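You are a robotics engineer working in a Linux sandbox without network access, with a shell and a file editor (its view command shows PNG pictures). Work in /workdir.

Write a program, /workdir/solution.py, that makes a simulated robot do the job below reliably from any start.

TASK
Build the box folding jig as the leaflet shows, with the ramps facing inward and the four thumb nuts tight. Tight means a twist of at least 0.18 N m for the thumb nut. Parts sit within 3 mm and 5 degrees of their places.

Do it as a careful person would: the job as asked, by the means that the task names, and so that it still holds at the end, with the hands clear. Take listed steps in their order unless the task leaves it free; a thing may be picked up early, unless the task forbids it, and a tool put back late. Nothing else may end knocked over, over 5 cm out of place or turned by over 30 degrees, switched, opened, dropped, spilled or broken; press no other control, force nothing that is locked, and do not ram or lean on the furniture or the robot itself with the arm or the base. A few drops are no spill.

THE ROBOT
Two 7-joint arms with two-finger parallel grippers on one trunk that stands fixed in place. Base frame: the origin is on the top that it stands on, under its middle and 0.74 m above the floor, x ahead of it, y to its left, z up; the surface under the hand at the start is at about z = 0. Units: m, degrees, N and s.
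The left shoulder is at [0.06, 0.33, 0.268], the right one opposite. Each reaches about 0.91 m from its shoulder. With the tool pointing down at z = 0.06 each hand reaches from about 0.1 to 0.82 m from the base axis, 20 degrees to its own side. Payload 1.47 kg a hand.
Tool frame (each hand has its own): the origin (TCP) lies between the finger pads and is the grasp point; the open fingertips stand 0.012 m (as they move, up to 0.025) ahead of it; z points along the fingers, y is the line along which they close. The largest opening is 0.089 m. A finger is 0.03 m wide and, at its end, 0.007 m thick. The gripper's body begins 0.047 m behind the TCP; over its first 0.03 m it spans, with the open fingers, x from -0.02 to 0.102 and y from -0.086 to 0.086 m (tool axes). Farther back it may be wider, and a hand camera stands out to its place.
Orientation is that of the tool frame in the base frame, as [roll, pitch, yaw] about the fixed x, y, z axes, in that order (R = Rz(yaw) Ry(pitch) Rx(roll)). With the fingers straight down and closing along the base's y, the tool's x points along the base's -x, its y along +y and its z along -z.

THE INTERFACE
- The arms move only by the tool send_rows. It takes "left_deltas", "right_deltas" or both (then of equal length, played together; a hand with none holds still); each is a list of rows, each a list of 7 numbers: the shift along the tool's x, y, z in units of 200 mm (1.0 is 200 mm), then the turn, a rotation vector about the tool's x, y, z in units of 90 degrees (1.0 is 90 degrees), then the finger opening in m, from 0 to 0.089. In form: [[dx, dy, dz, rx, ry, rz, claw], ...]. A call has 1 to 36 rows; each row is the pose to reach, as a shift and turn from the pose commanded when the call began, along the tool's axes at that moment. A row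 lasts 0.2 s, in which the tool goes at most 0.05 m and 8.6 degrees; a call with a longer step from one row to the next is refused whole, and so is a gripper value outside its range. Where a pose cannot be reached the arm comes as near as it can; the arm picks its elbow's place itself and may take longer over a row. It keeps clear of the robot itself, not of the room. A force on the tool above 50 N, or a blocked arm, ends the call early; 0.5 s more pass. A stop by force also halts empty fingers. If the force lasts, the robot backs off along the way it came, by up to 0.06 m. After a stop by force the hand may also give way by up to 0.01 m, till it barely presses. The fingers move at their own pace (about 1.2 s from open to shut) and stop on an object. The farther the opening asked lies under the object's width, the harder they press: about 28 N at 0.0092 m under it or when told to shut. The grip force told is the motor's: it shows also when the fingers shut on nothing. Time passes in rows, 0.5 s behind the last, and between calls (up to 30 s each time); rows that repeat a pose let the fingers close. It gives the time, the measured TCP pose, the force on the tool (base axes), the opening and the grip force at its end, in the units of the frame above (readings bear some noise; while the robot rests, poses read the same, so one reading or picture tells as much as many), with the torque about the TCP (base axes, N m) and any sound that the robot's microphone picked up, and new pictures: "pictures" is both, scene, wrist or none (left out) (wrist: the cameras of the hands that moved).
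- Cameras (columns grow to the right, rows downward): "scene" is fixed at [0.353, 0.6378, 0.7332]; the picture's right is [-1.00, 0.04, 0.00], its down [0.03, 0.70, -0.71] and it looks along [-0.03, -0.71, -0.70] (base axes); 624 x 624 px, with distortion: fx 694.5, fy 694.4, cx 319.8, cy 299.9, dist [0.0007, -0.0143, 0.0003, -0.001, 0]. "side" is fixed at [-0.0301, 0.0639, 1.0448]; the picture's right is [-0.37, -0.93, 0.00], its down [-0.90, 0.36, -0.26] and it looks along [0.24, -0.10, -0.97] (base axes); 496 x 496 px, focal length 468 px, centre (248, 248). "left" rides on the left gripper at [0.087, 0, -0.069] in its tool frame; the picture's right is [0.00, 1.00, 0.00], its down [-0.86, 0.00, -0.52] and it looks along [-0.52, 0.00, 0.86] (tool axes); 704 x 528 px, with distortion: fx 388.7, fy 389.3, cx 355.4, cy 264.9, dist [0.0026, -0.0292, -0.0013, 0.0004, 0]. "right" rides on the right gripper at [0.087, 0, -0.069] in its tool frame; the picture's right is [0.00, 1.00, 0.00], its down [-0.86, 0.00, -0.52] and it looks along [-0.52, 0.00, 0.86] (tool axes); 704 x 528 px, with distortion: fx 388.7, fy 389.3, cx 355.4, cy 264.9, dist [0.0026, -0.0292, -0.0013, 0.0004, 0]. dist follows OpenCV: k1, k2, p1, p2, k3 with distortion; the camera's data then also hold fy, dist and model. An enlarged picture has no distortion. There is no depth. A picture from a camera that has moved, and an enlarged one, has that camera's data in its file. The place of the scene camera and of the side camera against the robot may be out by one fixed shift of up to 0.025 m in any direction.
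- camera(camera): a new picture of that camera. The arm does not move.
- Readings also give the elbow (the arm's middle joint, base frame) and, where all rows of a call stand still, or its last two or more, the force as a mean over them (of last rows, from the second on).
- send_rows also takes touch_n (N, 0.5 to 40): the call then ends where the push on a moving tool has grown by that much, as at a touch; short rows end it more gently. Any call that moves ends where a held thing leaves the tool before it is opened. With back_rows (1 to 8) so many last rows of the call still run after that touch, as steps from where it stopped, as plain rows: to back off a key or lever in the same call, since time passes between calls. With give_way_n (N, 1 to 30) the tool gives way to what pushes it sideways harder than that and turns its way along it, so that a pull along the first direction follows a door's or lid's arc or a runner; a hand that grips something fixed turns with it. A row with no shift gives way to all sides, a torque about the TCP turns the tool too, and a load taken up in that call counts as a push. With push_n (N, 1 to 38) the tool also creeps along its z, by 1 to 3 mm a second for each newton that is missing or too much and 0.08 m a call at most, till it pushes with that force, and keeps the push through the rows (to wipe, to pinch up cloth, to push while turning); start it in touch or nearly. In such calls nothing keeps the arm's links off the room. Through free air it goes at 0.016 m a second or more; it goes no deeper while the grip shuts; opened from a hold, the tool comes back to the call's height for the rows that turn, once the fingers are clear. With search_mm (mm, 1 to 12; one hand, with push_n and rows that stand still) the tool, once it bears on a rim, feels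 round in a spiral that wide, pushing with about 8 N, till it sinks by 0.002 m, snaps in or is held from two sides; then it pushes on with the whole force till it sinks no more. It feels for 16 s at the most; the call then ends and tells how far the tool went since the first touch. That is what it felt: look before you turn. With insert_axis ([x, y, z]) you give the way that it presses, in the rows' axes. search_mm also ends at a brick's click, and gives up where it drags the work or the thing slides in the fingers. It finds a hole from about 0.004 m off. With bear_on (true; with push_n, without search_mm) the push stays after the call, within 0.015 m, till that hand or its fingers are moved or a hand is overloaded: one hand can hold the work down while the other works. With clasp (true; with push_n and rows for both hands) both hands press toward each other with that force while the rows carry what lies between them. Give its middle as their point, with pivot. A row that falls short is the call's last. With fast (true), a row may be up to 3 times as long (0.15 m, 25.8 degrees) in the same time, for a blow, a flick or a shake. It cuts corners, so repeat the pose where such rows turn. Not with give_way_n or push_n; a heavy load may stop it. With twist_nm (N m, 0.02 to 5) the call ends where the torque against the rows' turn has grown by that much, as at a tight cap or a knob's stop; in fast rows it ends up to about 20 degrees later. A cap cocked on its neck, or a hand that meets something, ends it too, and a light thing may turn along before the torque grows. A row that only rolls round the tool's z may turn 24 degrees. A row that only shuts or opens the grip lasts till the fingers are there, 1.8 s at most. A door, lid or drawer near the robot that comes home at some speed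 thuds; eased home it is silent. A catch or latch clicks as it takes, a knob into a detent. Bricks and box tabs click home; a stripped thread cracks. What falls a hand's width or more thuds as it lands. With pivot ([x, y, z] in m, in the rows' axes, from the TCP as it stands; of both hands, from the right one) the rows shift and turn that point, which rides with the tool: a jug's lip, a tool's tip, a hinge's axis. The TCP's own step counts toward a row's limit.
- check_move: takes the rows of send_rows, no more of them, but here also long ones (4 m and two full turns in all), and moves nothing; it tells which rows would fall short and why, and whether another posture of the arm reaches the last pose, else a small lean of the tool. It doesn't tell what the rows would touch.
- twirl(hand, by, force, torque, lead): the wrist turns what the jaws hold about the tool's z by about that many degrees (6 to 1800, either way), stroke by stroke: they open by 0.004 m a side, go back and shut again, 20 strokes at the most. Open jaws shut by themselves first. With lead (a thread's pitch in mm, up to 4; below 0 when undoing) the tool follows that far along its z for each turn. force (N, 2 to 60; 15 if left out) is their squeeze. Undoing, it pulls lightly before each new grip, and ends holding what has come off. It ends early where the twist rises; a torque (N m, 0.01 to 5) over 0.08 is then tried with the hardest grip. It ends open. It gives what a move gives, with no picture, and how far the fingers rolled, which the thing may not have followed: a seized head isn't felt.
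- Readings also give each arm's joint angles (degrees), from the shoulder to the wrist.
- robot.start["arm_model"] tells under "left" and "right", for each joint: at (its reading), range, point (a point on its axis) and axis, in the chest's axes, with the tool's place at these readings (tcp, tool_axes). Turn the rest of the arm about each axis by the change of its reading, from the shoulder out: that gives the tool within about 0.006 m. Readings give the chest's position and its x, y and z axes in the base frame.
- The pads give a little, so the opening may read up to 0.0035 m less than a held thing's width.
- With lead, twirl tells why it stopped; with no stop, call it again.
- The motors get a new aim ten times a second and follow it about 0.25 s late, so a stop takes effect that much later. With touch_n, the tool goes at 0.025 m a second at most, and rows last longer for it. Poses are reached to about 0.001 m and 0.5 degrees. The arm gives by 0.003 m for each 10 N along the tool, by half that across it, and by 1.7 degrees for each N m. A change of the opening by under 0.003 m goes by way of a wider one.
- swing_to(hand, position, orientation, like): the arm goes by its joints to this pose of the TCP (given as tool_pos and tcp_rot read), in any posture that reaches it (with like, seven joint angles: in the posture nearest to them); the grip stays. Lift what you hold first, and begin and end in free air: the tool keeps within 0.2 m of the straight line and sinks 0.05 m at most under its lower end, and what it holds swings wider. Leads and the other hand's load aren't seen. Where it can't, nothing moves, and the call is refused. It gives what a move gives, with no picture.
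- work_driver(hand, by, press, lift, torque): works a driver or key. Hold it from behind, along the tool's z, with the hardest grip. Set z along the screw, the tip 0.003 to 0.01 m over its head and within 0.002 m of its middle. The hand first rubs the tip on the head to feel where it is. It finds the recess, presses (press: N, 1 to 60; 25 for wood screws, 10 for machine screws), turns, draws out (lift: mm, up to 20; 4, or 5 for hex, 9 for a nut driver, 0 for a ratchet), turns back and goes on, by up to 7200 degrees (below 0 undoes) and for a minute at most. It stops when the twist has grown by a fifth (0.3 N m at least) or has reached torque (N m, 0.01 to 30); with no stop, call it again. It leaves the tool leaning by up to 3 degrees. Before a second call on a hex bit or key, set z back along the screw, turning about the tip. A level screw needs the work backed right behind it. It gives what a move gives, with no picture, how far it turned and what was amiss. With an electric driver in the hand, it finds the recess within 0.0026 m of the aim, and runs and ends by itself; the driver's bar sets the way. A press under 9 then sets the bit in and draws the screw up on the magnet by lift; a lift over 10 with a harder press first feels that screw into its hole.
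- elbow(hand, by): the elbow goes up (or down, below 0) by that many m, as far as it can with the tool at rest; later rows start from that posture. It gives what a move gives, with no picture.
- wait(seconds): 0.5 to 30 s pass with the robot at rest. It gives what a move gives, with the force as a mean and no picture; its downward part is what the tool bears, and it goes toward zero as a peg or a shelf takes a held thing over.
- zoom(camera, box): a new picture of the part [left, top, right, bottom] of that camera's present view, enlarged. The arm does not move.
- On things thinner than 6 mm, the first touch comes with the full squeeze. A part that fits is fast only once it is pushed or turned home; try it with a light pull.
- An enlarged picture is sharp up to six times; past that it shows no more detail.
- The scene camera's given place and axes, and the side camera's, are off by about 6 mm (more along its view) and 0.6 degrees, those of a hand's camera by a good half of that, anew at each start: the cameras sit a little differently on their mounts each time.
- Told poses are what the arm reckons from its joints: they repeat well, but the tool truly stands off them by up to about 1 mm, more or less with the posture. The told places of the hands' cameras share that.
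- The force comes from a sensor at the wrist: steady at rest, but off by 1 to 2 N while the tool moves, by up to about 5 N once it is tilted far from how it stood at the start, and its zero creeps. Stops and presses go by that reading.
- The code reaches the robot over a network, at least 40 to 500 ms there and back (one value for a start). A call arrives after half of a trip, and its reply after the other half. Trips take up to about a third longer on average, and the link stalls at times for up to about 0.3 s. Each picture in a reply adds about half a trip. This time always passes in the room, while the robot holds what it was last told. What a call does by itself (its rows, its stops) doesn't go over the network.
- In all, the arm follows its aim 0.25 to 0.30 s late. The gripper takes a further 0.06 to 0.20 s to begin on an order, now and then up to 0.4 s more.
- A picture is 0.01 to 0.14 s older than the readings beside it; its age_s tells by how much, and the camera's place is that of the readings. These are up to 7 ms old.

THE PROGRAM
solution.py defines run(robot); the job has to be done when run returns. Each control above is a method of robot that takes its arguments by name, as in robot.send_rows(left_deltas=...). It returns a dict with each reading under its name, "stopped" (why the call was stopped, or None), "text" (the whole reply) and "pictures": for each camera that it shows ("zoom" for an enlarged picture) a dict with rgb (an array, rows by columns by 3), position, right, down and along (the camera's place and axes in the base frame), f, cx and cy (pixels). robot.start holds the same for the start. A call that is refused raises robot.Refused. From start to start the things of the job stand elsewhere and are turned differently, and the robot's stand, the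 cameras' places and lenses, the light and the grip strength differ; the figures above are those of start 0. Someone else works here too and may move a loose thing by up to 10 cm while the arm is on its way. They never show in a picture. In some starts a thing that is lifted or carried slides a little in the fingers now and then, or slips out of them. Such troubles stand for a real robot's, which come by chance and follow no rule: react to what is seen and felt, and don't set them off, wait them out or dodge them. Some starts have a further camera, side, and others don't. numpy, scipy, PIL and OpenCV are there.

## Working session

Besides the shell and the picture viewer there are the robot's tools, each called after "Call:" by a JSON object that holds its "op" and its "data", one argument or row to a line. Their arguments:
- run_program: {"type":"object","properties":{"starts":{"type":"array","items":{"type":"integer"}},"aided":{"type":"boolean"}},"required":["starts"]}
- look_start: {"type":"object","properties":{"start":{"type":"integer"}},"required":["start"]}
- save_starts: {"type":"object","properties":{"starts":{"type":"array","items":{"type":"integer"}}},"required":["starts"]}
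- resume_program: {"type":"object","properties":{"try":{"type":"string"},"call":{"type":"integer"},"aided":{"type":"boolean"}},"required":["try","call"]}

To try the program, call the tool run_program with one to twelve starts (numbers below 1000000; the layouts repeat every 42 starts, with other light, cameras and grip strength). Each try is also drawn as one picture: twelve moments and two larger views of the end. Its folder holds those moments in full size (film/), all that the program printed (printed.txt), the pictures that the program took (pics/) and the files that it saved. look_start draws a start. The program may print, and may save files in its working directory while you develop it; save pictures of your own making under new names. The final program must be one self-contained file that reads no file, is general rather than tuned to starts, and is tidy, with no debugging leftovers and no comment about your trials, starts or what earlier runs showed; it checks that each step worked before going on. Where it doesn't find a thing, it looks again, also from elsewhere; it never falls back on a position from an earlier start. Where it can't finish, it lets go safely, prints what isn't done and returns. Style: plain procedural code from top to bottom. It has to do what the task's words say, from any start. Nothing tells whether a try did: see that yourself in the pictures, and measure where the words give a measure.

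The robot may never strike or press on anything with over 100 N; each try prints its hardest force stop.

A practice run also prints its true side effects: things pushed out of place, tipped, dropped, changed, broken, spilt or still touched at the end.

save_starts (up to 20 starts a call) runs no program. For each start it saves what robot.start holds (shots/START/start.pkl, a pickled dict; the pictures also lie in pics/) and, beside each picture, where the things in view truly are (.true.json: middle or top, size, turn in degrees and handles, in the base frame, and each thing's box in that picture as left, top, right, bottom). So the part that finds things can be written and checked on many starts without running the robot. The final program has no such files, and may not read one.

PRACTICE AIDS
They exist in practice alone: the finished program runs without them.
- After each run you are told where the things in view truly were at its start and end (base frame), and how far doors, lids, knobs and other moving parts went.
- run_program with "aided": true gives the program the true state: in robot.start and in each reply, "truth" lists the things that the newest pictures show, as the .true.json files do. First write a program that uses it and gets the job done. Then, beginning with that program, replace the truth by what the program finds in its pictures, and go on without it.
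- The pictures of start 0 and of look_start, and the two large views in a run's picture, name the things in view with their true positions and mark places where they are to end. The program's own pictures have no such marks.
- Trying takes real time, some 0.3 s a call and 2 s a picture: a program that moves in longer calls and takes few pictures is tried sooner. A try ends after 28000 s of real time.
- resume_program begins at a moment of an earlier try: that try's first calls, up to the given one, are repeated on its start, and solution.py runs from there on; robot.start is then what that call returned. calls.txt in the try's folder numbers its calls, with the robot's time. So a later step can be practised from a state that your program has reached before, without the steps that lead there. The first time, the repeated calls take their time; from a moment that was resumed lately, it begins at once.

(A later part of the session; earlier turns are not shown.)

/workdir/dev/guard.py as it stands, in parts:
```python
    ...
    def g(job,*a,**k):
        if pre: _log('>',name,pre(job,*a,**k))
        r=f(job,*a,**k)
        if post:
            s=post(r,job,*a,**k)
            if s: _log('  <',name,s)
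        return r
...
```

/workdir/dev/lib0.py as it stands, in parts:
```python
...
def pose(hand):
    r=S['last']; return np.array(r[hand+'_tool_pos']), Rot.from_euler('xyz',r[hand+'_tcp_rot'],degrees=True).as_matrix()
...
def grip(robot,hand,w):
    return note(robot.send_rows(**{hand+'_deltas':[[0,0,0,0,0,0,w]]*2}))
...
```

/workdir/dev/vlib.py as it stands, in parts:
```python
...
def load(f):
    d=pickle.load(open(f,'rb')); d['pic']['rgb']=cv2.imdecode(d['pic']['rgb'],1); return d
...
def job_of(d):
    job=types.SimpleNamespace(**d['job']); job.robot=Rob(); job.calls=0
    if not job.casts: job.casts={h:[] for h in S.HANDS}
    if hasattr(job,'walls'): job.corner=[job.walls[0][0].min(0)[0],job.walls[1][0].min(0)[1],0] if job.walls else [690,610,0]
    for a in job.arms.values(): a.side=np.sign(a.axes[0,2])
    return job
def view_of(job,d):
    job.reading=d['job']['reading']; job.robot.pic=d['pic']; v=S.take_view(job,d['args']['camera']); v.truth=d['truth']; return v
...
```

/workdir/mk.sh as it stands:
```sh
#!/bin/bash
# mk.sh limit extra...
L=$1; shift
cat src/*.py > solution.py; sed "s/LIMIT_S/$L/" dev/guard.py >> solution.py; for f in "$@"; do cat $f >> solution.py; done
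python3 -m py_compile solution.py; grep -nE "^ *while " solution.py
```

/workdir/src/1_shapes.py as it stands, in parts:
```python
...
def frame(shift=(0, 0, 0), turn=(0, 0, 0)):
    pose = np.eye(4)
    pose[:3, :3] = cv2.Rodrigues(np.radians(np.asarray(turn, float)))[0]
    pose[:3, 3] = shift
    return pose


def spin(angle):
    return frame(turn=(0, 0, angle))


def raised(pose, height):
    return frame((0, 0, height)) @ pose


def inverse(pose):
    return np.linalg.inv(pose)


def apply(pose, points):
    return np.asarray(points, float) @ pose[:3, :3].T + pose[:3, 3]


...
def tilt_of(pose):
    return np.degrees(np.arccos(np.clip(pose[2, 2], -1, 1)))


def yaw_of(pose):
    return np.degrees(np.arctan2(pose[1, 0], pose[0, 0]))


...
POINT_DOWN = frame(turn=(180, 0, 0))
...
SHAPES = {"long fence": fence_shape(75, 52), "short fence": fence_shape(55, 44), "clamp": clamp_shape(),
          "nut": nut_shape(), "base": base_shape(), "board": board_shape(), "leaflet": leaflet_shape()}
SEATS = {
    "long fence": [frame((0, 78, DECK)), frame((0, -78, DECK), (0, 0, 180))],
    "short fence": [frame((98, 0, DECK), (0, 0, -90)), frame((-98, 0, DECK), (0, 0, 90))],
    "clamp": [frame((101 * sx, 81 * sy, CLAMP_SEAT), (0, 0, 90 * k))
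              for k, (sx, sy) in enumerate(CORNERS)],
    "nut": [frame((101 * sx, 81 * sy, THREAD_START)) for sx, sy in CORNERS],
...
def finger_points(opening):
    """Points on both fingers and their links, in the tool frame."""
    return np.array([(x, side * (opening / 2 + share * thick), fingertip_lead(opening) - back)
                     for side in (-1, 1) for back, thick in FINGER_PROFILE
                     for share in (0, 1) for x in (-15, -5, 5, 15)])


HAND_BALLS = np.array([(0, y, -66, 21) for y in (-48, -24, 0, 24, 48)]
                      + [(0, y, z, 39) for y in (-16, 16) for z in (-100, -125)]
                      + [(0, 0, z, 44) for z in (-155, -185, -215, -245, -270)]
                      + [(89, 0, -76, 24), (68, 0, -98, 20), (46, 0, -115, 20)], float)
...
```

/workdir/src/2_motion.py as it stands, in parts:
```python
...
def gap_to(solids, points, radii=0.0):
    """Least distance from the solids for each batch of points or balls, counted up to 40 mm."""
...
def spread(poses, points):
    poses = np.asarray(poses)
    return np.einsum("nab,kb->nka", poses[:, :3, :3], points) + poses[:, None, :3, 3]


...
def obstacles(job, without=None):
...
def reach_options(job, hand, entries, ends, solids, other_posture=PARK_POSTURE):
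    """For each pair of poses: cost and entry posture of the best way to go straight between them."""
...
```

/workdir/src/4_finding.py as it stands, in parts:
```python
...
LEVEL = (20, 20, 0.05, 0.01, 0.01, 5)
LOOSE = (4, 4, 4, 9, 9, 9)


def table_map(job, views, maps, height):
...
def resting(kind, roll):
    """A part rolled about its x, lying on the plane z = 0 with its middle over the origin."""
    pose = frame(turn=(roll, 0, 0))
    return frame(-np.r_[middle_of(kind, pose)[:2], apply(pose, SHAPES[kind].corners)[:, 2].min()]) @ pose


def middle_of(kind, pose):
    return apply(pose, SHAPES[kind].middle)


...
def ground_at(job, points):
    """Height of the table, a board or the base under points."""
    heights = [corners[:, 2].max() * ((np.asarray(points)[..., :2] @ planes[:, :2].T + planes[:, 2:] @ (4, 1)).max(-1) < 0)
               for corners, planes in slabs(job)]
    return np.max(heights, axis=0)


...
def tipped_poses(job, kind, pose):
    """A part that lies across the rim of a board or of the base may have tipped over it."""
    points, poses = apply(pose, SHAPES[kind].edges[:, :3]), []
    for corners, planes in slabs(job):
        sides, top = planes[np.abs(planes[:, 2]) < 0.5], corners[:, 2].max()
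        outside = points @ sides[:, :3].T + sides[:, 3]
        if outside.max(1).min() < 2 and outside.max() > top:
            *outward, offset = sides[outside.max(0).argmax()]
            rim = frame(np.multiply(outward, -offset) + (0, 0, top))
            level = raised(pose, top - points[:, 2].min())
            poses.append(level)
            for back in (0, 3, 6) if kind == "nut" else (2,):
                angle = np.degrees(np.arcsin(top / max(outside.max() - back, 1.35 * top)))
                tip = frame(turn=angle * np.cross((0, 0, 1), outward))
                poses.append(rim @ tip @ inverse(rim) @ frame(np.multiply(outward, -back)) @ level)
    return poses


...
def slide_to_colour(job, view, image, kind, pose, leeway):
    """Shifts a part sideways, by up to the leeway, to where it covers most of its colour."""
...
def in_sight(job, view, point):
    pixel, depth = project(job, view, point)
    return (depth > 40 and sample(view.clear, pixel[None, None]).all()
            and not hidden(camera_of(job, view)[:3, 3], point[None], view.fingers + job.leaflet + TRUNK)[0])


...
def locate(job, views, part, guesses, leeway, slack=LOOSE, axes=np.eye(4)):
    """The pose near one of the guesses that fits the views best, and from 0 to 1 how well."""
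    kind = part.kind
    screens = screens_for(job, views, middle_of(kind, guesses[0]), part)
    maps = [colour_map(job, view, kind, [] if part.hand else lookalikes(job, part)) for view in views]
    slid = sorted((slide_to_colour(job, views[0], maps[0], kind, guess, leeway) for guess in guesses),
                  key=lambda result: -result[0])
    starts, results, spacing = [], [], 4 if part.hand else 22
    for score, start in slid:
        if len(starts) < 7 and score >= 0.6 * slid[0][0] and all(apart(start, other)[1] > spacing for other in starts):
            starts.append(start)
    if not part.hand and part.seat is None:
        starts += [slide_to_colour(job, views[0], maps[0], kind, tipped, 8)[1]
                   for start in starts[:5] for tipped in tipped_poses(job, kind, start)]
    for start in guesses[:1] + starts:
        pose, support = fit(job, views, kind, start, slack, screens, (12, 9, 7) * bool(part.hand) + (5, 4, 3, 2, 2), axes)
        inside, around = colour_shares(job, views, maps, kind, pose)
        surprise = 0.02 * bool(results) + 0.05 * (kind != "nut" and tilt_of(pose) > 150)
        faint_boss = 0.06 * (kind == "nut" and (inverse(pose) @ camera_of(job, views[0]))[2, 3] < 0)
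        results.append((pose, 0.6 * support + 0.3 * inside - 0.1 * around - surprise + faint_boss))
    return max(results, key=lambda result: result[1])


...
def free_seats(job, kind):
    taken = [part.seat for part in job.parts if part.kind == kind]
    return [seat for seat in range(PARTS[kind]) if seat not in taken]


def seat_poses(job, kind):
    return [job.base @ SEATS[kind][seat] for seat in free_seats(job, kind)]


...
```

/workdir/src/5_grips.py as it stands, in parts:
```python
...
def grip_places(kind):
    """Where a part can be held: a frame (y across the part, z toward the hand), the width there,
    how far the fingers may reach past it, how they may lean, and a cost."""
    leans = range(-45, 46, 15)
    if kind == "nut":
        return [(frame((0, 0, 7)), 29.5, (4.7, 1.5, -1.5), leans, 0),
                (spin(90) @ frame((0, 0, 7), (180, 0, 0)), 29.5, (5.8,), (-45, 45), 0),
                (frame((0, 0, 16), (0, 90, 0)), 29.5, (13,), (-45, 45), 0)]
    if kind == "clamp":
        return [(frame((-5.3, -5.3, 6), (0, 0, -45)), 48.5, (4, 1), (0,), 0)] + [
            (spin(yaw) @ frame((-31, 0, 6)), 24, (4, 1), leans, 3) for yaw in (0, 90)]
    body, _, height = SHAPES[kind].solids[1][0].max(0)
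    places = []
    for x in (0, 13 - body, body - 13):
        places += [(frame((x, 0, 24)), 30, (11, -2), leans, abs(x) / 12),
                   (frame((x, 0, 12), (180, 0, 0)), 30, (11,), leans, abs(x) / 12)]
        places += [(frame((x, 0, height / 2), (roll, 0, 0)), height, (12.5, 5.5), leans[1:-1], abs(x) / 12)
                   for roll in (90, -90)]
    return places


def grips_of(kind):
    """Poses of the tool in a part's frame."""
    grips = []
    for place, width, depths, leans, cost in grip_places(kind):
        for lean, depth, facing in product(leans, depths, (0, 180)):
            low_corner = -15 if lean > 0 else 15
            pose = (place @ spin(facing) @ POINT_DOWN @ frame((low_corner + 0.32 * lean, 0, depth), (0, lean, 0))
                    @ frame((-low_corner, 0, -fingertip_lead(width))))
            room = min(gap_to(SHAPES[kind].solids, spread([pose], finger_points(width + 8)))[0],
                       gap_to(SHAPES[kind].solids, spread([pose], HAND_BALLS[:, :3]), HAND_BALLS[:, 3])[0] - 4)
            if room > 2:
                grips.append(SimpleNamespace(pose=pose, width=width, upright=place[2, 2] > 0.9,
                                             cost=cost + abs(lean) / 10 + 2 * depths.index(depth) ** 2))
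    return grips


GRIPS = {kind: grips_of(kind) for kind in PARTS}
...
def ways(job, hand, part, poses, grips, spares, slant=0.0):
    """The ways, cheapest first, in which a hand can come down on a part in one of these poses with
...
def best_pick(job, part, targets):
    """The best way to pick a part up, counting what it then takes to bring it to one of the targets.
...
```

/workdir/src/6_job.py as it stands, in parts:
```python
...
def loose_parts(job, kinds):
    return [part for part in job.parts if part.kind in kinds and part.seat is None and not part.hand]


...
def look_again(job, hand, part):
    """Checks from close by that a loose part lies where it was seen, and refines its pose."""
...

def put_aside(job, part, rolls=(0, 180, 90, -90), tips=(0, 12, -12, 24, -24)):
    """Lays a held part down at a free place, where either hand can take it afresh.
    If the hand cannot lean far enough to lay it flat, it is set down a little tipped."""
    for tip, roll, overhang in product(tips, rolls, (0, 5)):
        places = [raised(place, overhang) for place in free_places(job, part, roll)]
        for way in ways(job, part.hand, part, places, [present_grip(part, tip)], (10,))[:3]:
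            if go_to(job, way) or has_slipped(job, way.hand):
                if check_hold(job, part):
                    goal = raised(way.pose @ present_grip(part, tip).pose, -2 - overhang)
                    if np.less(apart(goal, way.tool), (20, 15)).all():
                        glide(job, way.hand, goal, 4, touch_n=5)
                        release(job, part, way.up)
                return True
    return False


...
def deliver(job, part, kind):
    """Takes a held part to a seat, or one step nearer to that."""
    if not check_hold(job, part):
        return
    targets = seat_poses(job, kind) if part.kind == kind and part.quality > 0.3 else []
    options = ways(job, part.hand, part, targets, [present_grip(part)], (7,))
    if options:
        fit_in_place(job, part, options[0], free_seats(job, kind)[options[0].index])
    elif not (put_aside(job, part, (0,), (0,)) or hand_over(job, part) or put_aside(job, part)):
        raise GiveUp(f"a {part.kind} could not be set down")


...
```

```bash
cd /workdir && cat > /tmp/d.py <<'E'
import sys; sys.path.insert(0,'/workdir/dev'); from feas import *
true=S.loose_parts(pickle.load(open('/tmp/j59.pkl','rb')),['nut'])[0].pose
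d=load('runs/027_start59/v0345.pkl'); job=job_of(d); v=view_of(job,d)
p=S.loose_parts(job,['nut'])[0]
f=S.fit
def fit(job,views,kind,g,*a,**k):
    r=f(job,views,kind,g,*a,**k); print(len(views),S.middle_of(kind,g),g[:3,2],'->',S.middle_of(kind,r[0]),r[0][:3,2],'%.2f'%r[1]); return r
S.fit=fit
S.look_again(job,'right',p); print(S.middle_of('nut',p.pose),S.tilt_of(p.pose))
print(S.locate(job,[v],p,[true],2)[1])
S.fit=f
ds=[load(x) for x in sorted(glob.glob('runs/027_start59/v*.pkl'))[:14]]
job.parts=[]
vs=[view_of(job,x) for x in ds]
print([bool(S.in_sight(job,x,S.middle_of('nut',true))) for x in vs])
E
python3 /tmp/d.py
```

```text
1 [ 190.94 -377.57   12.02] [0.16 0.04 0.99] -> [ 191.04 -377.98   12.33] [0.14 0.06 0.99] 0.41
1 [ 190.56 -381.61   14.6 ] [0.5  0.87 0.  ] -> [ 190.23 -380.69   13.86] [0.46 0.89 0.01] 0.37
1 [ 192.53 -378.85   14.6 ] [-0.5  -0.87  0.  ] -> [ 192.49 -379.37   15.  ] [-0.49 -0.87  0.01] 0.35
1 [ 192.92 -380.95   14.6 ] [-0.5   0.87  0.  ] -> [ 192.54 -379.85   13.27] [-0.47  0.88  0.03] 0.36
1 [ 191.34 -380.21   14.6 ] [0. 1. 0.] -> [ 191.65 -380.01   14.78] [-0.06  1.    0.01] 0.40
1 [ 190.1  -369.92    7.  ] [ 0. -0. -1.] -> [ 190.6  -372.66    9.98] [ 0.07 -0.07 -0.99] 0.31
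1 [ 190.94 -374.42    7.  ] [0. 0. 1.] -> [ 191.28 -377.33    9.9 ] [ 0.03 -0.07  1.  ] 0.43
1 [ 190.55 -379.07   14.6 ] [ 0.64 -0.77  0.  ] -> [ 190.55 -378.9    13.49] [ 0.61 -0.8  -0.01] 0.34
1 [ 192.13 -389.59   22.5 ] [0.5  0.87 0.  ] -> [ 192.09 -388.7    20.54] [ 0.5   0.86 -0.03] 0.33
1 [ 191.02 -384.64   19.03] [ 0.5   0.77 -0.4 ] -> [ 190.71 -384.31   18.18] [ 0.5   0.77 -0.38] 0.31
1 [ 191.01 -384.36   19.49] [ 0.5   0.72 -0.49] -> [ 190.84 -383.24   18.77] [ 0.48  0.72 -0.5 ] 0.35
1 [ 191.01 -383.43   19.68] [ 0.5   0.61 -0.61] -> [ 190.63 -381.59   18.53] [ 0.46  0.67 -0.58] 0.35
1 [ 194.03 -386.6    22.5 ] [-0.5  -0.87  0.  ] -> [ 194.17 -386.58   21.09] [-0.51 -0.86  0.04] 0.36
1 [ 192.89 -381.88   17.71] [-0.5  -0.77  0.4 ] -> [ 192.6  -381.3    16.84] [-0.51 -0.75  0.42] 0.32
1 [ 192.89 -382.19   17.88] [-0.5  -0.71  0.49] -> [ 192.84 -382.08   17.57] [-0.5  -0.67  0.55] 0.32
1 [ 192.89 -382.01   17.61] [-0.5  -0.6   0.62] -> [ 192.61 -381.47   16.64] [-0.5  -0.63  0.6 ] 0.32
1 [ 194.01 -389.39   22.5 ] [-0.5   0.87  0.  ] -> [ 194.04 -387.14   20.09] [-0.45  0.9   0.01] 0.31
1 [ 193.25 -384.27   18.91] [-0.5   0.77 -0.39] -> [ 192.84 -381.87   16.41] [-0.53  0.75 -0.39] 0.30
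1 [ 193.64 -385.15   19.37] [-0.5   0.73 -0.47] -> [ 193.28 -383.19   16.61] [-0.54  0.63 -0.56] 0.32
1 [ 193.26 -384.98   19.66] [-0.5   0.64 -0.59] -> [ 192.65 -381.74   15.75] [-0.46  0.65 -0.61] 0.32
1 [ 192.89 -389.71   22.5 ] [0. 1. 0.] -> [ 192.19 -386.46   19.  ] [-0.05  1.    0.02] 0.33
1 [ 191.74 -379.63   15.61] [ 0.    0.76 -0.65] -> [ 191.78 -379.78   14.67] [-0.01  0.76 -0.65] 0.38
1 [ 191.74 -379.67   16.03] [ 0.    0.67 -0.74] -> [ 192.04 -380.54   16.9 ] [-0.03  0.71 -0.71] 0.36
1 [ 192.52 -382.69   18.25] [ 0.    0.67 -0.74] -> [ 192.25 -381.89   17.09] [-0.03  0.64 -0.77] 0.35
1 [ 191.77 -378.33   15.  ] [ 0. -0. -1.] -> [ 191.65 -379.27   15.61] [-0.06  0.06 -1.  ] 0.39
1 [ 191.36 -373.82   10.6 ] [ 0.   -0.27 -0.96] -> [ 191.33 -375.04   11.13] [-0.02 -0.33 -0.95] 0.34
1 [ 190.94 -373.73   10.97] [ 0.   -0.3  -0.96] -> [ 191.09 -376.1    13.48] [ 0.02 -0.4  -0.92] 0.38
1 [ 190.94 -374.26   11.42] [ 0.   -0.33 -0.94] -> [ 191.01 -376.31   13.2 ] [ 0.01 -0.43 -0.9 ] 0.38
[ 191.01 -376.31   13.2 ] 154.34005712294928
1 [ 191.1  -378.38   13.02] [-0.01  0.64  0.77] -> [ 191.26 -378.06   12.68] [0.01 0.64 0.77] 0.78
1 [ 191.5  -379.97   13.02] [-0.01  0.64  0.77] -> [ 191.29 -378.07   12.06] [-0.01  0.67  0.74] 0.66
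1 [ 193.04 -386.16   19.76] [-0.01  0.64  0.77] -> [ 193.42 -385.39   19.76] [0.01 0.64 0.77] 0.54
1 [ 192.28 -385.2    16.79] [-0.01  0.88  0.47] -> [ 191.89 -382.97   15.18] [-0.    0.83  0.56] 0.49
1 [ 192.29 -385.68   17.44] [-0.01  0.91  0.41] -> [ 191.97 -383.28   15.24] [-0.04  0.86  0.51] 0.43
1 [ 192.29 -386.25   18.23] [-0.01  0.95  0.31] -> [ 192.09 -384.64   16.33] [-0.02  0.96  0.29] 0.34
0.791186050502943
[False, False, False, False, True, True, True, True, True, True, False, False, True, True]
```

```bash
cd /workdir && cp -r src /tmp/src027 && cat > /tmp/e.py <<'E'
import sys; sys.path.insert(0,'/workdir/dev'); from ed import *
sub("for back in (0, 3, 6) if kind", "for back in (0, 4, 8) if kind")
sub("""        starts += [slide_to_colour(job, views[0], maps[0], kind, tipped, 8)[1]
                   for start in starts[:5] for tipped in tipped_poses(job, kind, start)]""",
"""        flat = [start for _, start in slid if abs(start[2, 2]) > 0.99][:3] if kind == "nut" else starts[:5]
        starts += [slide_to_colour(job, views[0], maps[0], kind, tipped, 8)[1]
                   for start in flat for tipped in tipped_poses(job, kind, start)]""")
sub("(frame((0, 0, 7)), 29.5, (4.7, 1.5, -1.5), leans, 0)","(frame((0, 0, 7)), 29.5, (4.7, 1.5, -1.5), range(-75, 76, 15), 0)")
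sub("""        return [(frame((-5.3, -5.3, 6), (0, 0, -45)), 48.5, (4, 1), (0,), 0)] + [
            (spin(yaw) @ frame((-31, 0, 6)), 24, (4, 1), leans, 3) for yaw in (0, 90)]
""","""        return ([(frame((-5.3, -5.3, 6), (0, 0, -45)), 48.5, (4, 1), (0,), 0)]
                + [(spin(yaw) @ frame((-31, 0, 6)), 24, (4, 1), leans, 3) for yaw in (0, 90)]
                + [(spin(yaw) @ frame((-15, 0, 6), (0, 0, 90)), 53.5, (4,), leans, 6) for yaw in (0, 90)])
""")
E
python3 /tmp/e.py; python3 /tmp/d.py | grep -v "^[123] "; cat > /tmp/f.py <<'E'
import sys; sys.path.insert(0,'/workdir/dev'); from feas import *
for n,k in ((59,'nut'),(49,'clamp')):
    job=pickle.load(open(f'/tmp/j{n}.pkl','rb')); p=S.loose_parts(job,[k])[0]
    t=time.time(); w=S.best_pick(job,p,S.seat_poses(job,k)); print(n,'%.0fs'%(time.time()-t))
    if w is None: print('NOPICK'); continue
    print(w.hand,'c%.1f'%w.cost,'g%.1f'%w.grip.cost,w.grip.width,'z',w.tool[:3,2].round(2),'y',w.tool[:3,1].round(2),'up',w.up.round(1),w.opening,w.posture.round())
    for slant, spares in ((0, (16, 8)), (1, (16, 8, 59)), (0.5, (16, 8))):
      for h in S.HANDS:
        W=S.ways(job,h,p,[p.pose],S.GRIPS[k],spares,slant); print(slant,h,len(W),[round(x.cost) for x in W[:8]])
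E
python3 /tmp/f.py
```

```text
[ 191.04 -376.61   13.32] 153.7602848755182
0.7911860505029435
[False, False, False, False, True, True, True, True, True, True, False, False, True, True]
59 13s
NOPICK
49 1s
left c42.5 g10.5 53.5 z [-0.25 -0.66 -0.71] y [-0.94  0.35  0.  ] up [0.2 0.7 0.7] 69.5 [  90.   13.   -6.  135.  117.   22. -137.]
0 left 2 [39, 40]
0 right 2 [37, 38]
1 left 6 [17, 19, 25, 38, 39, 45]
1 right 6 [18, 19, 25, 37, 38, 44]
0.5 left 2 [38, 39]
0.5 right 4 [37, 38, 45, 46]
```

```bash
cd /workdir && python3 /tmp/d.py | sed -n 9,22p; cat > /tmp/g.py <<'E'
import sys; sys.path.insert(0,'/workdir/dev'); from feas import *
job=pickle.load(open('/tmp/j59.pkl','rb')); p=S.loose_parts(job,['nut'])[0]
print([b[0][::2,:2].round().tolist() for b in job.boards])
solids=S.obstacles(job,p)
rows=[]
for yaw in range(0,360,15):
  for g in S.GRIPS['nut']:
    T=p.pose@S.spin(yaw)@g.pose
    if T[2,2]<-0.62 and abs(T[2,1])<0.62:
        shut=S.spread([T],S.finger_points(29.5)); wide=S.spread([T],S.finger_points(37.5))
        low=min(S.gap_to(solids,np.hstack([shut,wide]))[0],shut[...,2].min())
        hb=S.gap_to(solids,S.spread([T],S.HAND_BALLS[:,:3]),S.HAND_BALLS[:,3])[0]
        rows.append((min(low,hb-8),low,hb,T,g))
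rows.sort(key=lambda r:-r[0])
for r in rows[:30]:
    T=r[3]
    c=[S.reach_options(job,h,[S.raised(T,70)],[T],solids)[0][0] for h in S.HANDS]
    print('%.1f %.1f'%r[1:3],T[:3,2],T[:3,1],r[4].cost,np.array(c))
E
python3 /tmp/g.py
```

```text
1 [ 191.77 -378.33   15.  ] [ 0. -0. -1.] -> [ 191.65 -379.27   15.61] [-0.06  0.06 -1.  ] 0.39
1 [ 191.36 -373.82   10.6 ] [ 0.   -0.27 -0.96] -> [ 191.33 -375.04   11.13] [-0.02 -0.33 -0.95] 0.34
1 [ 190.94 -373.55   11.11] [ 0.   -0.31 -0.95] -> [ 191.14 -376.05   14.12] [ 0.04 -0.36 -0.93] 0.39
1 [ 190.93 -374.95   11.77] [ 0.   -0.36 -0.93] -> [ 191.04 -376.61   13.32] [ 0.02 -0.44 -0.9 ] 0.39
1 [ 192.15 -381.88   15.  ] [0. 0. 1.] -> [ 191.63 -380.28   13.11] [ 0.05 -0.05  1.  ] 0.44
1 [ 191.35 -378.17   11.18] [-0.    0.31  0.95] -> [ 191.37 -378.27   12.31] [0.01 0.3  0.95] 0.40
1 [ 191.36 -378.99   11.87] [-0.    0.37  0.93] -> [ 191.38 -379.43   12.29] [0.02 0.44 0.9 ] 0.39
1 [ 191.75 -380.71   12.83] [-0.    0.45  0.89] -> [ 191.61 -380.6    12.49] [-0.    0.51  0.86] 0.44
[ 191.04 -376.61   13.32] 153.7602848755182
1 [ 191.1  -378.38   13.02] [-0.01  0.64  0.77] -> [ 191.26 -378.06   12.68] [0.01 0.64 0.77] 0.78
1 [ 191.5  -379.97   13.02] [-0.01  0.64  0.77] -> [ 191.29 -378.07   12.06] [-0.01  0.67  0.74] 0.66
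0.7911860505029435
[False, False, False, False, True, True, True, True, True, True, False, False, True, True]
[[[177.0, -566.0], [176.0, -386.0], [457.0, -565.0], [456.0, -385.0]], [[457.0, 130.0], [449.0, -50.0], [177.0, 142.0], [170.0, -38.0]]]
-0.8 9.9 [ 0.01  0.34 -0.94] [-1.   -0.   -0.01] 6.0 [inf inf]
-0.8 9.9 [ 0.01  0.34 -0.94] [1.   0.   0.01] 6.0 [inf inf]
-0.8 9.9 [ 0.01  0.34 -0.94] [-1.   -0.   -0.01] 6.0 [inf inf]
-0.8 9.9 [ 0.01  0.34 -0.94] [1.   0.   0.01] 6.0 [inf inf]
-0.8 11.5 [ 0.    0.57 -0.82] [-1.   -0.   -0.01] 7.5 [ inf 3.43]
-0.8 22.0 [ 0.    0.57 -0.82] [1.   0.   0.01] 7.5 [ inf 4.19]
-0.8 11.5 [ 0.    0.57 -0.82] [-1.   -0.   -0.01] 7.5 [ inf 3.43]
-0.8 22.0 [ 0.    0.57 -0.82] [1.   0.   0.01] 7.5 [ inf 4.19]
-2.0 19.2 [ 0.    0.57 -0.82] [1.   0.   0.01] 15.5 [ inf 4.59]
-2.0 16.3 [ 0.    0.57 -0.82] [-1.   -0.   -0.01] 15.5 [inf 3.7]
-2.0 19.2 [ 0.    0.57 -0.82] [1.   0.   0.01] 15.5 [ inf 4.59]
-2.0 16.3 [ 0.    0.57 -0.82] [-1.   -0.   -0.01] 15.5 [inf 3.7]
-2.1 14.3 [-0.18  0.07 -0.98] [ 0.97  0.2  -0.16] 4.5 [ inf 9.72]
-2.1 19.2 [-0.18  0.07 -0.98] [-0.97 -0.2   0.16] 4.5 [ inf 8.96]
-0.1 5.5 [-0.35  0.01 -0.94] [ 0.87  0.39 -0.31] 4.5 [ inf 5.26]
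-0.1 5.5 [-0.35  0.01 -0.94] [-0.87 -0.39  0.31] 4.5 [ inf 4.57]
-2.8 8.7 [ 0.01  0.34 -0.94] [-1.   -0.   -0.01] 8.0 [inf inf]
-2.8 8.7 [ 0.01  0.34 -0.94] [1.   0.   0.01] 8.0 [inf inf]
-2.8 8.7 [ 0.01  0.34 -0.94] [-1.   -0.   -0.01] 8.0 [inf inf]
-2.8 8.7 [ 0.01  0.34 -0.94] [1.   0.   0.01] 8.0 [inf inf]
-2.9 14.0 [ 0.    0.57 -0.82] [-1.   -0.   -0.01] 9.5 [ inf 3.43]
-2.9 20.4 [ 0.    0.57 -0.82] [1.   0.   0.01] 9.5 [inf 4.4]
-2.9 14.0 [ 0.    0.57 -0.82] [-1.   -0.   -0.01] 9.5 [ inf 3.43]
-2.9 20.4 [ 0.    0.57 -0.82] [1.   0.   0.01] 9.5 [inf 4.4]
-3.5 9.1 [-0.18  0.07 -0.98] [-0.97 -0.2   0.16] 4.5 [  inf 10.09]
-3.5 9.1 [-0.18  0.07 -0.98] [ 0.97  0.2  -0.16] 4.5 [  inf 10.66]
-3.5 9.1 [-0.18  0.07 -0.98] [-0.97 -0.2   0.16] 4.5 [  inf 10.09]
-3.5 9.1 [-0.18  0.07 -0.98] [ 0.97  0.2  -0.16] 4.5 [  inf 10.66]
1.3 3.8 [ 0.01  0.09 -1.  ] [1.   0.   0.01] 4.5 [inf inf]
1.3 3.8 [ 0.01  0.09 -1.  ] [-1.   -0.   -0.01] 4.5 [inf inf]
```

```bash
cd /workdir && cat > /tmp/e.py <<'E'
import sys; sys.path.insert(0,'/workdir/dev'); from ed import *
sub("""            for back in (0, 4, 8) if kind == "nut" else (2,):
                angle = np.degrees(np.arcsin(top / max(outside.max() - back, 1.35 * top)))
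                tip = frame(turn=angle * np.cross((0, 0, 1), outward))
                poses.append(rim @ tip @ inverse(rim) @ frame(np.multiply(outward, -back)) @ level)
""","""            slope = np.degrees(np.arcsin(top / max(outside.max() - 2, 1.35 * top)))
            for overhang, angle in NUT_LEANS if kind == "nut" else [(outside.max() - 2, slope)]:
                tip = frame(turn=angle * np.cross((0, 0, 1), outward))
                poses.append(rim @ tip @ inverse(rim) @ frame(np.multiply(outward, overhang - outside.max())) @ level)
""")
sub("LOOSE = (4, 4, 4, 9, 9, 9)\n","LOOSE = (4, 4, 4, 9, 9, 9)\nNUT_LEANS = ((23, 16), (20, 29), (17, 40))\n")
sub("""(frame((0, 0, 7)), 29.5, (4.7, 1.5, -1.5), range(-75, 76, 15), 0),
""","""(frame((0, 0, 7)), 29.5, (4.7, 1.5, -1.5), leans, 0),
                (frame((0, 0, 7)), 29.5, (8, 4.7), (-75, -60, 60, 75), 0),
""")
sub("""            low_corner = -15 if lean > 0 else 15
            pose = (place @ spin(facing) @ POINT_DOWN @ frame((low_corner + 0.32 * lean, 0, depth), (0, lean, 0))
""","""            low_corner, advance = -15 if lean > 0 else 15, 20 * np.sin(np.radians(lean))
            pose = (place @ spin(facing) @ POINT_DOWN @ frame((low_corner + advance, 0, depth), (0, lean, 0))
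""")
E
python3 /tmp/e.py; python3 /tmp/d.py | grep -v "^[123] "; python3 /tmp/f.py; ls -d runs/0{16,21,22,27}_* | tr '\n' ' '; df -h /workdir | tail -1
```

```text
[ 191.04 -377.48   11.15] 43.23539580102497
0.7911860505029434
[False, False, False, False, True, True, True, True, True, True, False, False, True, True]
59 3s
right c37.0 g7.5 29.5 z [ 0.    0.57 -0.82] y [-1.   -0.   -0.01] up [-0. -0.  1.] 45.5 [-51. -35.  -4. 171.  18.  74.  26.]
0 left 0 []
0 right 24 [12, 12, 12, 12, 13, 13, 14, 14]
1 left 0 []
1 right 36 [14, 14, 14, 14, 14, 14, 15, 15]
0.5 left 0 []
0.5 right 24 [13, 13, 13, 13, 14, 14, 14, 14]
49 1s
left c42.4 g10.5 53.5 z [-0.25 -0.66 -0.71] y [-0.94  0.35  0.  ] up [0.2 0.7 0.7] 69.5 [  90.   13.   -6.  135.  117.   22. -137.]
0 left 2 [39, 40]
0 right 2 [37, 38]
1 left 6 [17, 19, 25, 38, 39, 45]
1 right 6 [17, 19, 25, 37, 38, 44]
0.5 left 2 [38, 39]
0.5 right 4 [37, 38, 45, 46]
runs/016_start14 runs/016_start2 runs/016_start22 runs/016_start4 runs/021_start113 runs/021_start25 runs/021_start3 runs/021_start31 runs/021_start39 runs/021_start51 runs/021_start58 runs/021_start6 runs/022_start0 runs/022_start10 runs/022_start13 runs/022_start14 runs/022_start16 runs/022_start17 runs/022_start19 runs/022_start23 runs/022_start28 runs/022_start29 runs/022_start30 runs/022_start39 runs/027_start127 runs/027_start47 runs/027_start49 runs/027_start53 runs/027_start59 runs/027_start60 runs/027_start66 runs/027_start68 runs/027_start70 runs/027_start78 runs/027_start81 runs/027_start93 /dev/vda        252G  5.1G   77G   7% /
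```

```bash
cd /workdir && cat > /tmp/e.py <<'E'
import sys; sys.path.insert(0,'/workdir/dev'); from ed import *
sub("def put_aside(job, part, rolls=(0, 180, 90, -90), tips=(0, 12, -12, 24, -24)):","def put_aside(job, part, rolls=(0, 180, 90, -90), may_tip=True):")
sub("in product(tips, rolls, (0, 5)):","in product((0, 15, -15, 30, -30) if may_tip else (0,), rolls, (0, 5)):")
sub("put_aside(job, part, (0,), (0,)) or",'put_aside(job, part, (0,), part.kind == "nut") or')
E
python3 /tmp/e.py; cat > dev/worlds.py <<'E'
import sys,os; sys.path.insert(0,'/workdir/dev'); from vlib import *
os.makedirs('/workdir/dev/w',exist_ok=True)
for r in sorted(glob.glob('/workdir/runs/0[2-9][0-9]_start*'),reverse=True):
    n=int(r.split('start')[1])%42
    if os.path.exists(f'/workdir/dev/w/{n}.pkl'): continue
    for f in sorted(glob.glob(r+'/v*.pkl'))[10:24]:
        d=load(f)
        if len(d['job']['parts'])==12 and all(p.seat is None and not p.hand for p in d['job']['parts']):
            job=job_of(d); job.robot=None
            for h in S.HANDS: job.reading[h+'_joint angles']=S.PARK_POSTURE
            pickle.dump(job,open(f'/workdir/dev/w/{n}.pkl','wb')); break
print(sorted(int(os.path.basename(f)[:-4]) for f in glob.glob('/workdir/dev/w/*.pkl')))
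E
python3 dev/worlds.py; for r in runs/02[127]_*; do python3 - $r <<'E'
import sys,re,numpy as np
L=open(sys.argv[1]+'/log.txt').read().split('\n')
P=[(i,m.group(1),np.array(m.group(2).split(),float)) for i,l in enumerate(L) for m in [re.match(r'> pick_up (..)\[([^\]]*)\]',l)] if m]
S=[(m.group(1),np.array(m.group(2).split(),float)) for l in L if '< survey' in l for m in re.finditer(r'(lo|sh|cl|nu)\[([^\]]*)\]',l)]
for i,l in enumerate(L):
    if 'GONE' in l:
        a=[p for p in P if p[0]<i][-1]
        b=[p for p in P if p[0]>i and p[1]==a[1] and min(np.linalg.norm(p[2]-s[1]) for s in S)>8]
        if b: print(sys.argv[1],len([p for p in P if p[0]<i]),a[1],a[2],b[0][2],round(np.linalg.norm(b[0][2]-a[2])))
E
done
```

```text
[0, 1, 3, 5, 6, 7, 9, 11, 13, 14, 16, 17, 18, 19, 23, 24, 25, 26, 28, 29, 30, 31, 36, 39]
runs/021_start25 6 cl [ 402.1 -546.2   14. ] [ 321.2 -532.4   14. ] 82
runs/021_start3 9 cl [ 444.6 -225.    14. ] [ 363.3 -171.2   14. ] 97
runs/021_start51 1 lo [317.1 301.1  34. ] [343.5 285.6  34. ] 31
runs/022_start19 4 sh [379.3 106.5  30. ] [290.8 113.2  30. ] 89
runs/027_start127 10 nu [369.8 -59.8  15. ] [ 319.7 -101.8   15. ] 65
runs/027_start47 4 sh [257.6 305.7  30. ] [314.1 257.7  23. ] 74
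runs/027_start49 7 cl [ 160.8 -204.8    6. ] [ 400.7 -120.7   13.9] 254
runs/027_start59 1 lo [415.6  42.2  34. ] [392.4  61.9  34. ] 30
runs/027_start60 13 nu [ 290.4 -459.2    7. ] [ 373.1 -484.2    7. ] 86
runs/027_start66 6 cl [ 317.3 -303.     6. ] [ 398.6 -332.7    6. ] 87
runs/027_start70 5 cl [ 488.  -280.4    6. ] [ 472.7 -346.8    6. ] 68
runs/027_start81 3 sh [520.5  98.9  28.6] [570.9 126.9  22. ] 58
```

```bash
cd /workdir && cat > dev/mc.py <<'E'
import sys,os; os.environ['OMP_NUM_THREADS']=os.environ['OPENBLAS_NUM_THREADS']='1'; sys.path.insert(0,'/workdir/dev'); from vlib import *
import copy
rng=np.random.default_rng(int(sys.argv[1])); N=int(sys.argv[2]); tot=ev=bad=0; os.makedirs('/tmp/mc',exist_ok=True)
for f in sorted(glob.glob('/workdir/dev/w/*.pkl')):
    job=pickle.load(open(f,'rb')); n=os.path.basename(f)[:-4]
    for k in S.PARTS:
        for p in [q for q in job.parts if q.kind==k]:
            P0=p.pose; done=0
            for _ in range(20*N):
                if done==N: break
                a=rng.uniform(0,6.283); m=S.middle_of(k,P0)[:2]+rng.uniform(50,100)*np.array([np.cos(a),np.sin(a)])
                P=S.frame((*m,S.ground_at(job,m)),(0,0,S.yaw_of(P0)+rng.uniform(-20,20)))@S.resting(k,0)
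                pts=S.apply(P,S.SHAPES[k].edges[:,:3])
                tall=[b for b in S.obstacles(job,p) if b[0][:,2].max()>9]
                if np.ptp(S.ground_at(job,pts))>1 or S.gap_to(tall,pts[None])[0]<2 or m[0]<0: continue
                done+=1; tot+=1
                if S.gap_to(tall,pts[None])[0]>25 and S.gap_to(S.TRUNK+job.leaflet,pts[None],30)[0]>35 and 150<m[0]<560 and abs(m[1])<550: continue
                ev+=1; p.pose=P; w=S.best_pick(job,p,[])
                if w is None or w.cost>50:
                    same=job.parts; job.parts=[q for q in same if q is p or q.seat is not None]
                    w2=S.best_pick(job,p,[]); job.parts=same
                    if w2 is None or w2.cost>50:
                        bad+=w2 is None; print(n,k,m.round(),round(S.yaw_of(P)),'NONE' if w2 is None else round(w2.cost-25),flush=True)
                        pickle.dump((job,p),open(f'/tmp/mc/{sys.argv[1]}_{tot}.pkl','wb'))
            p.pose=P0
        for q in job.parts:
            if q.kind==k: q.seat=S.free_seats(job,k)[0]; q.pose=S.SEATS[k][q.seat]
print('total',tot,'evaluated',ev,'bad',bad)
E
(timeout 3000 python3 dev/mc.py 1 5 > /tmp/mc1.txt 2>&1 &) ; ./mk.sh 4200
```

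```text
(no output)
```

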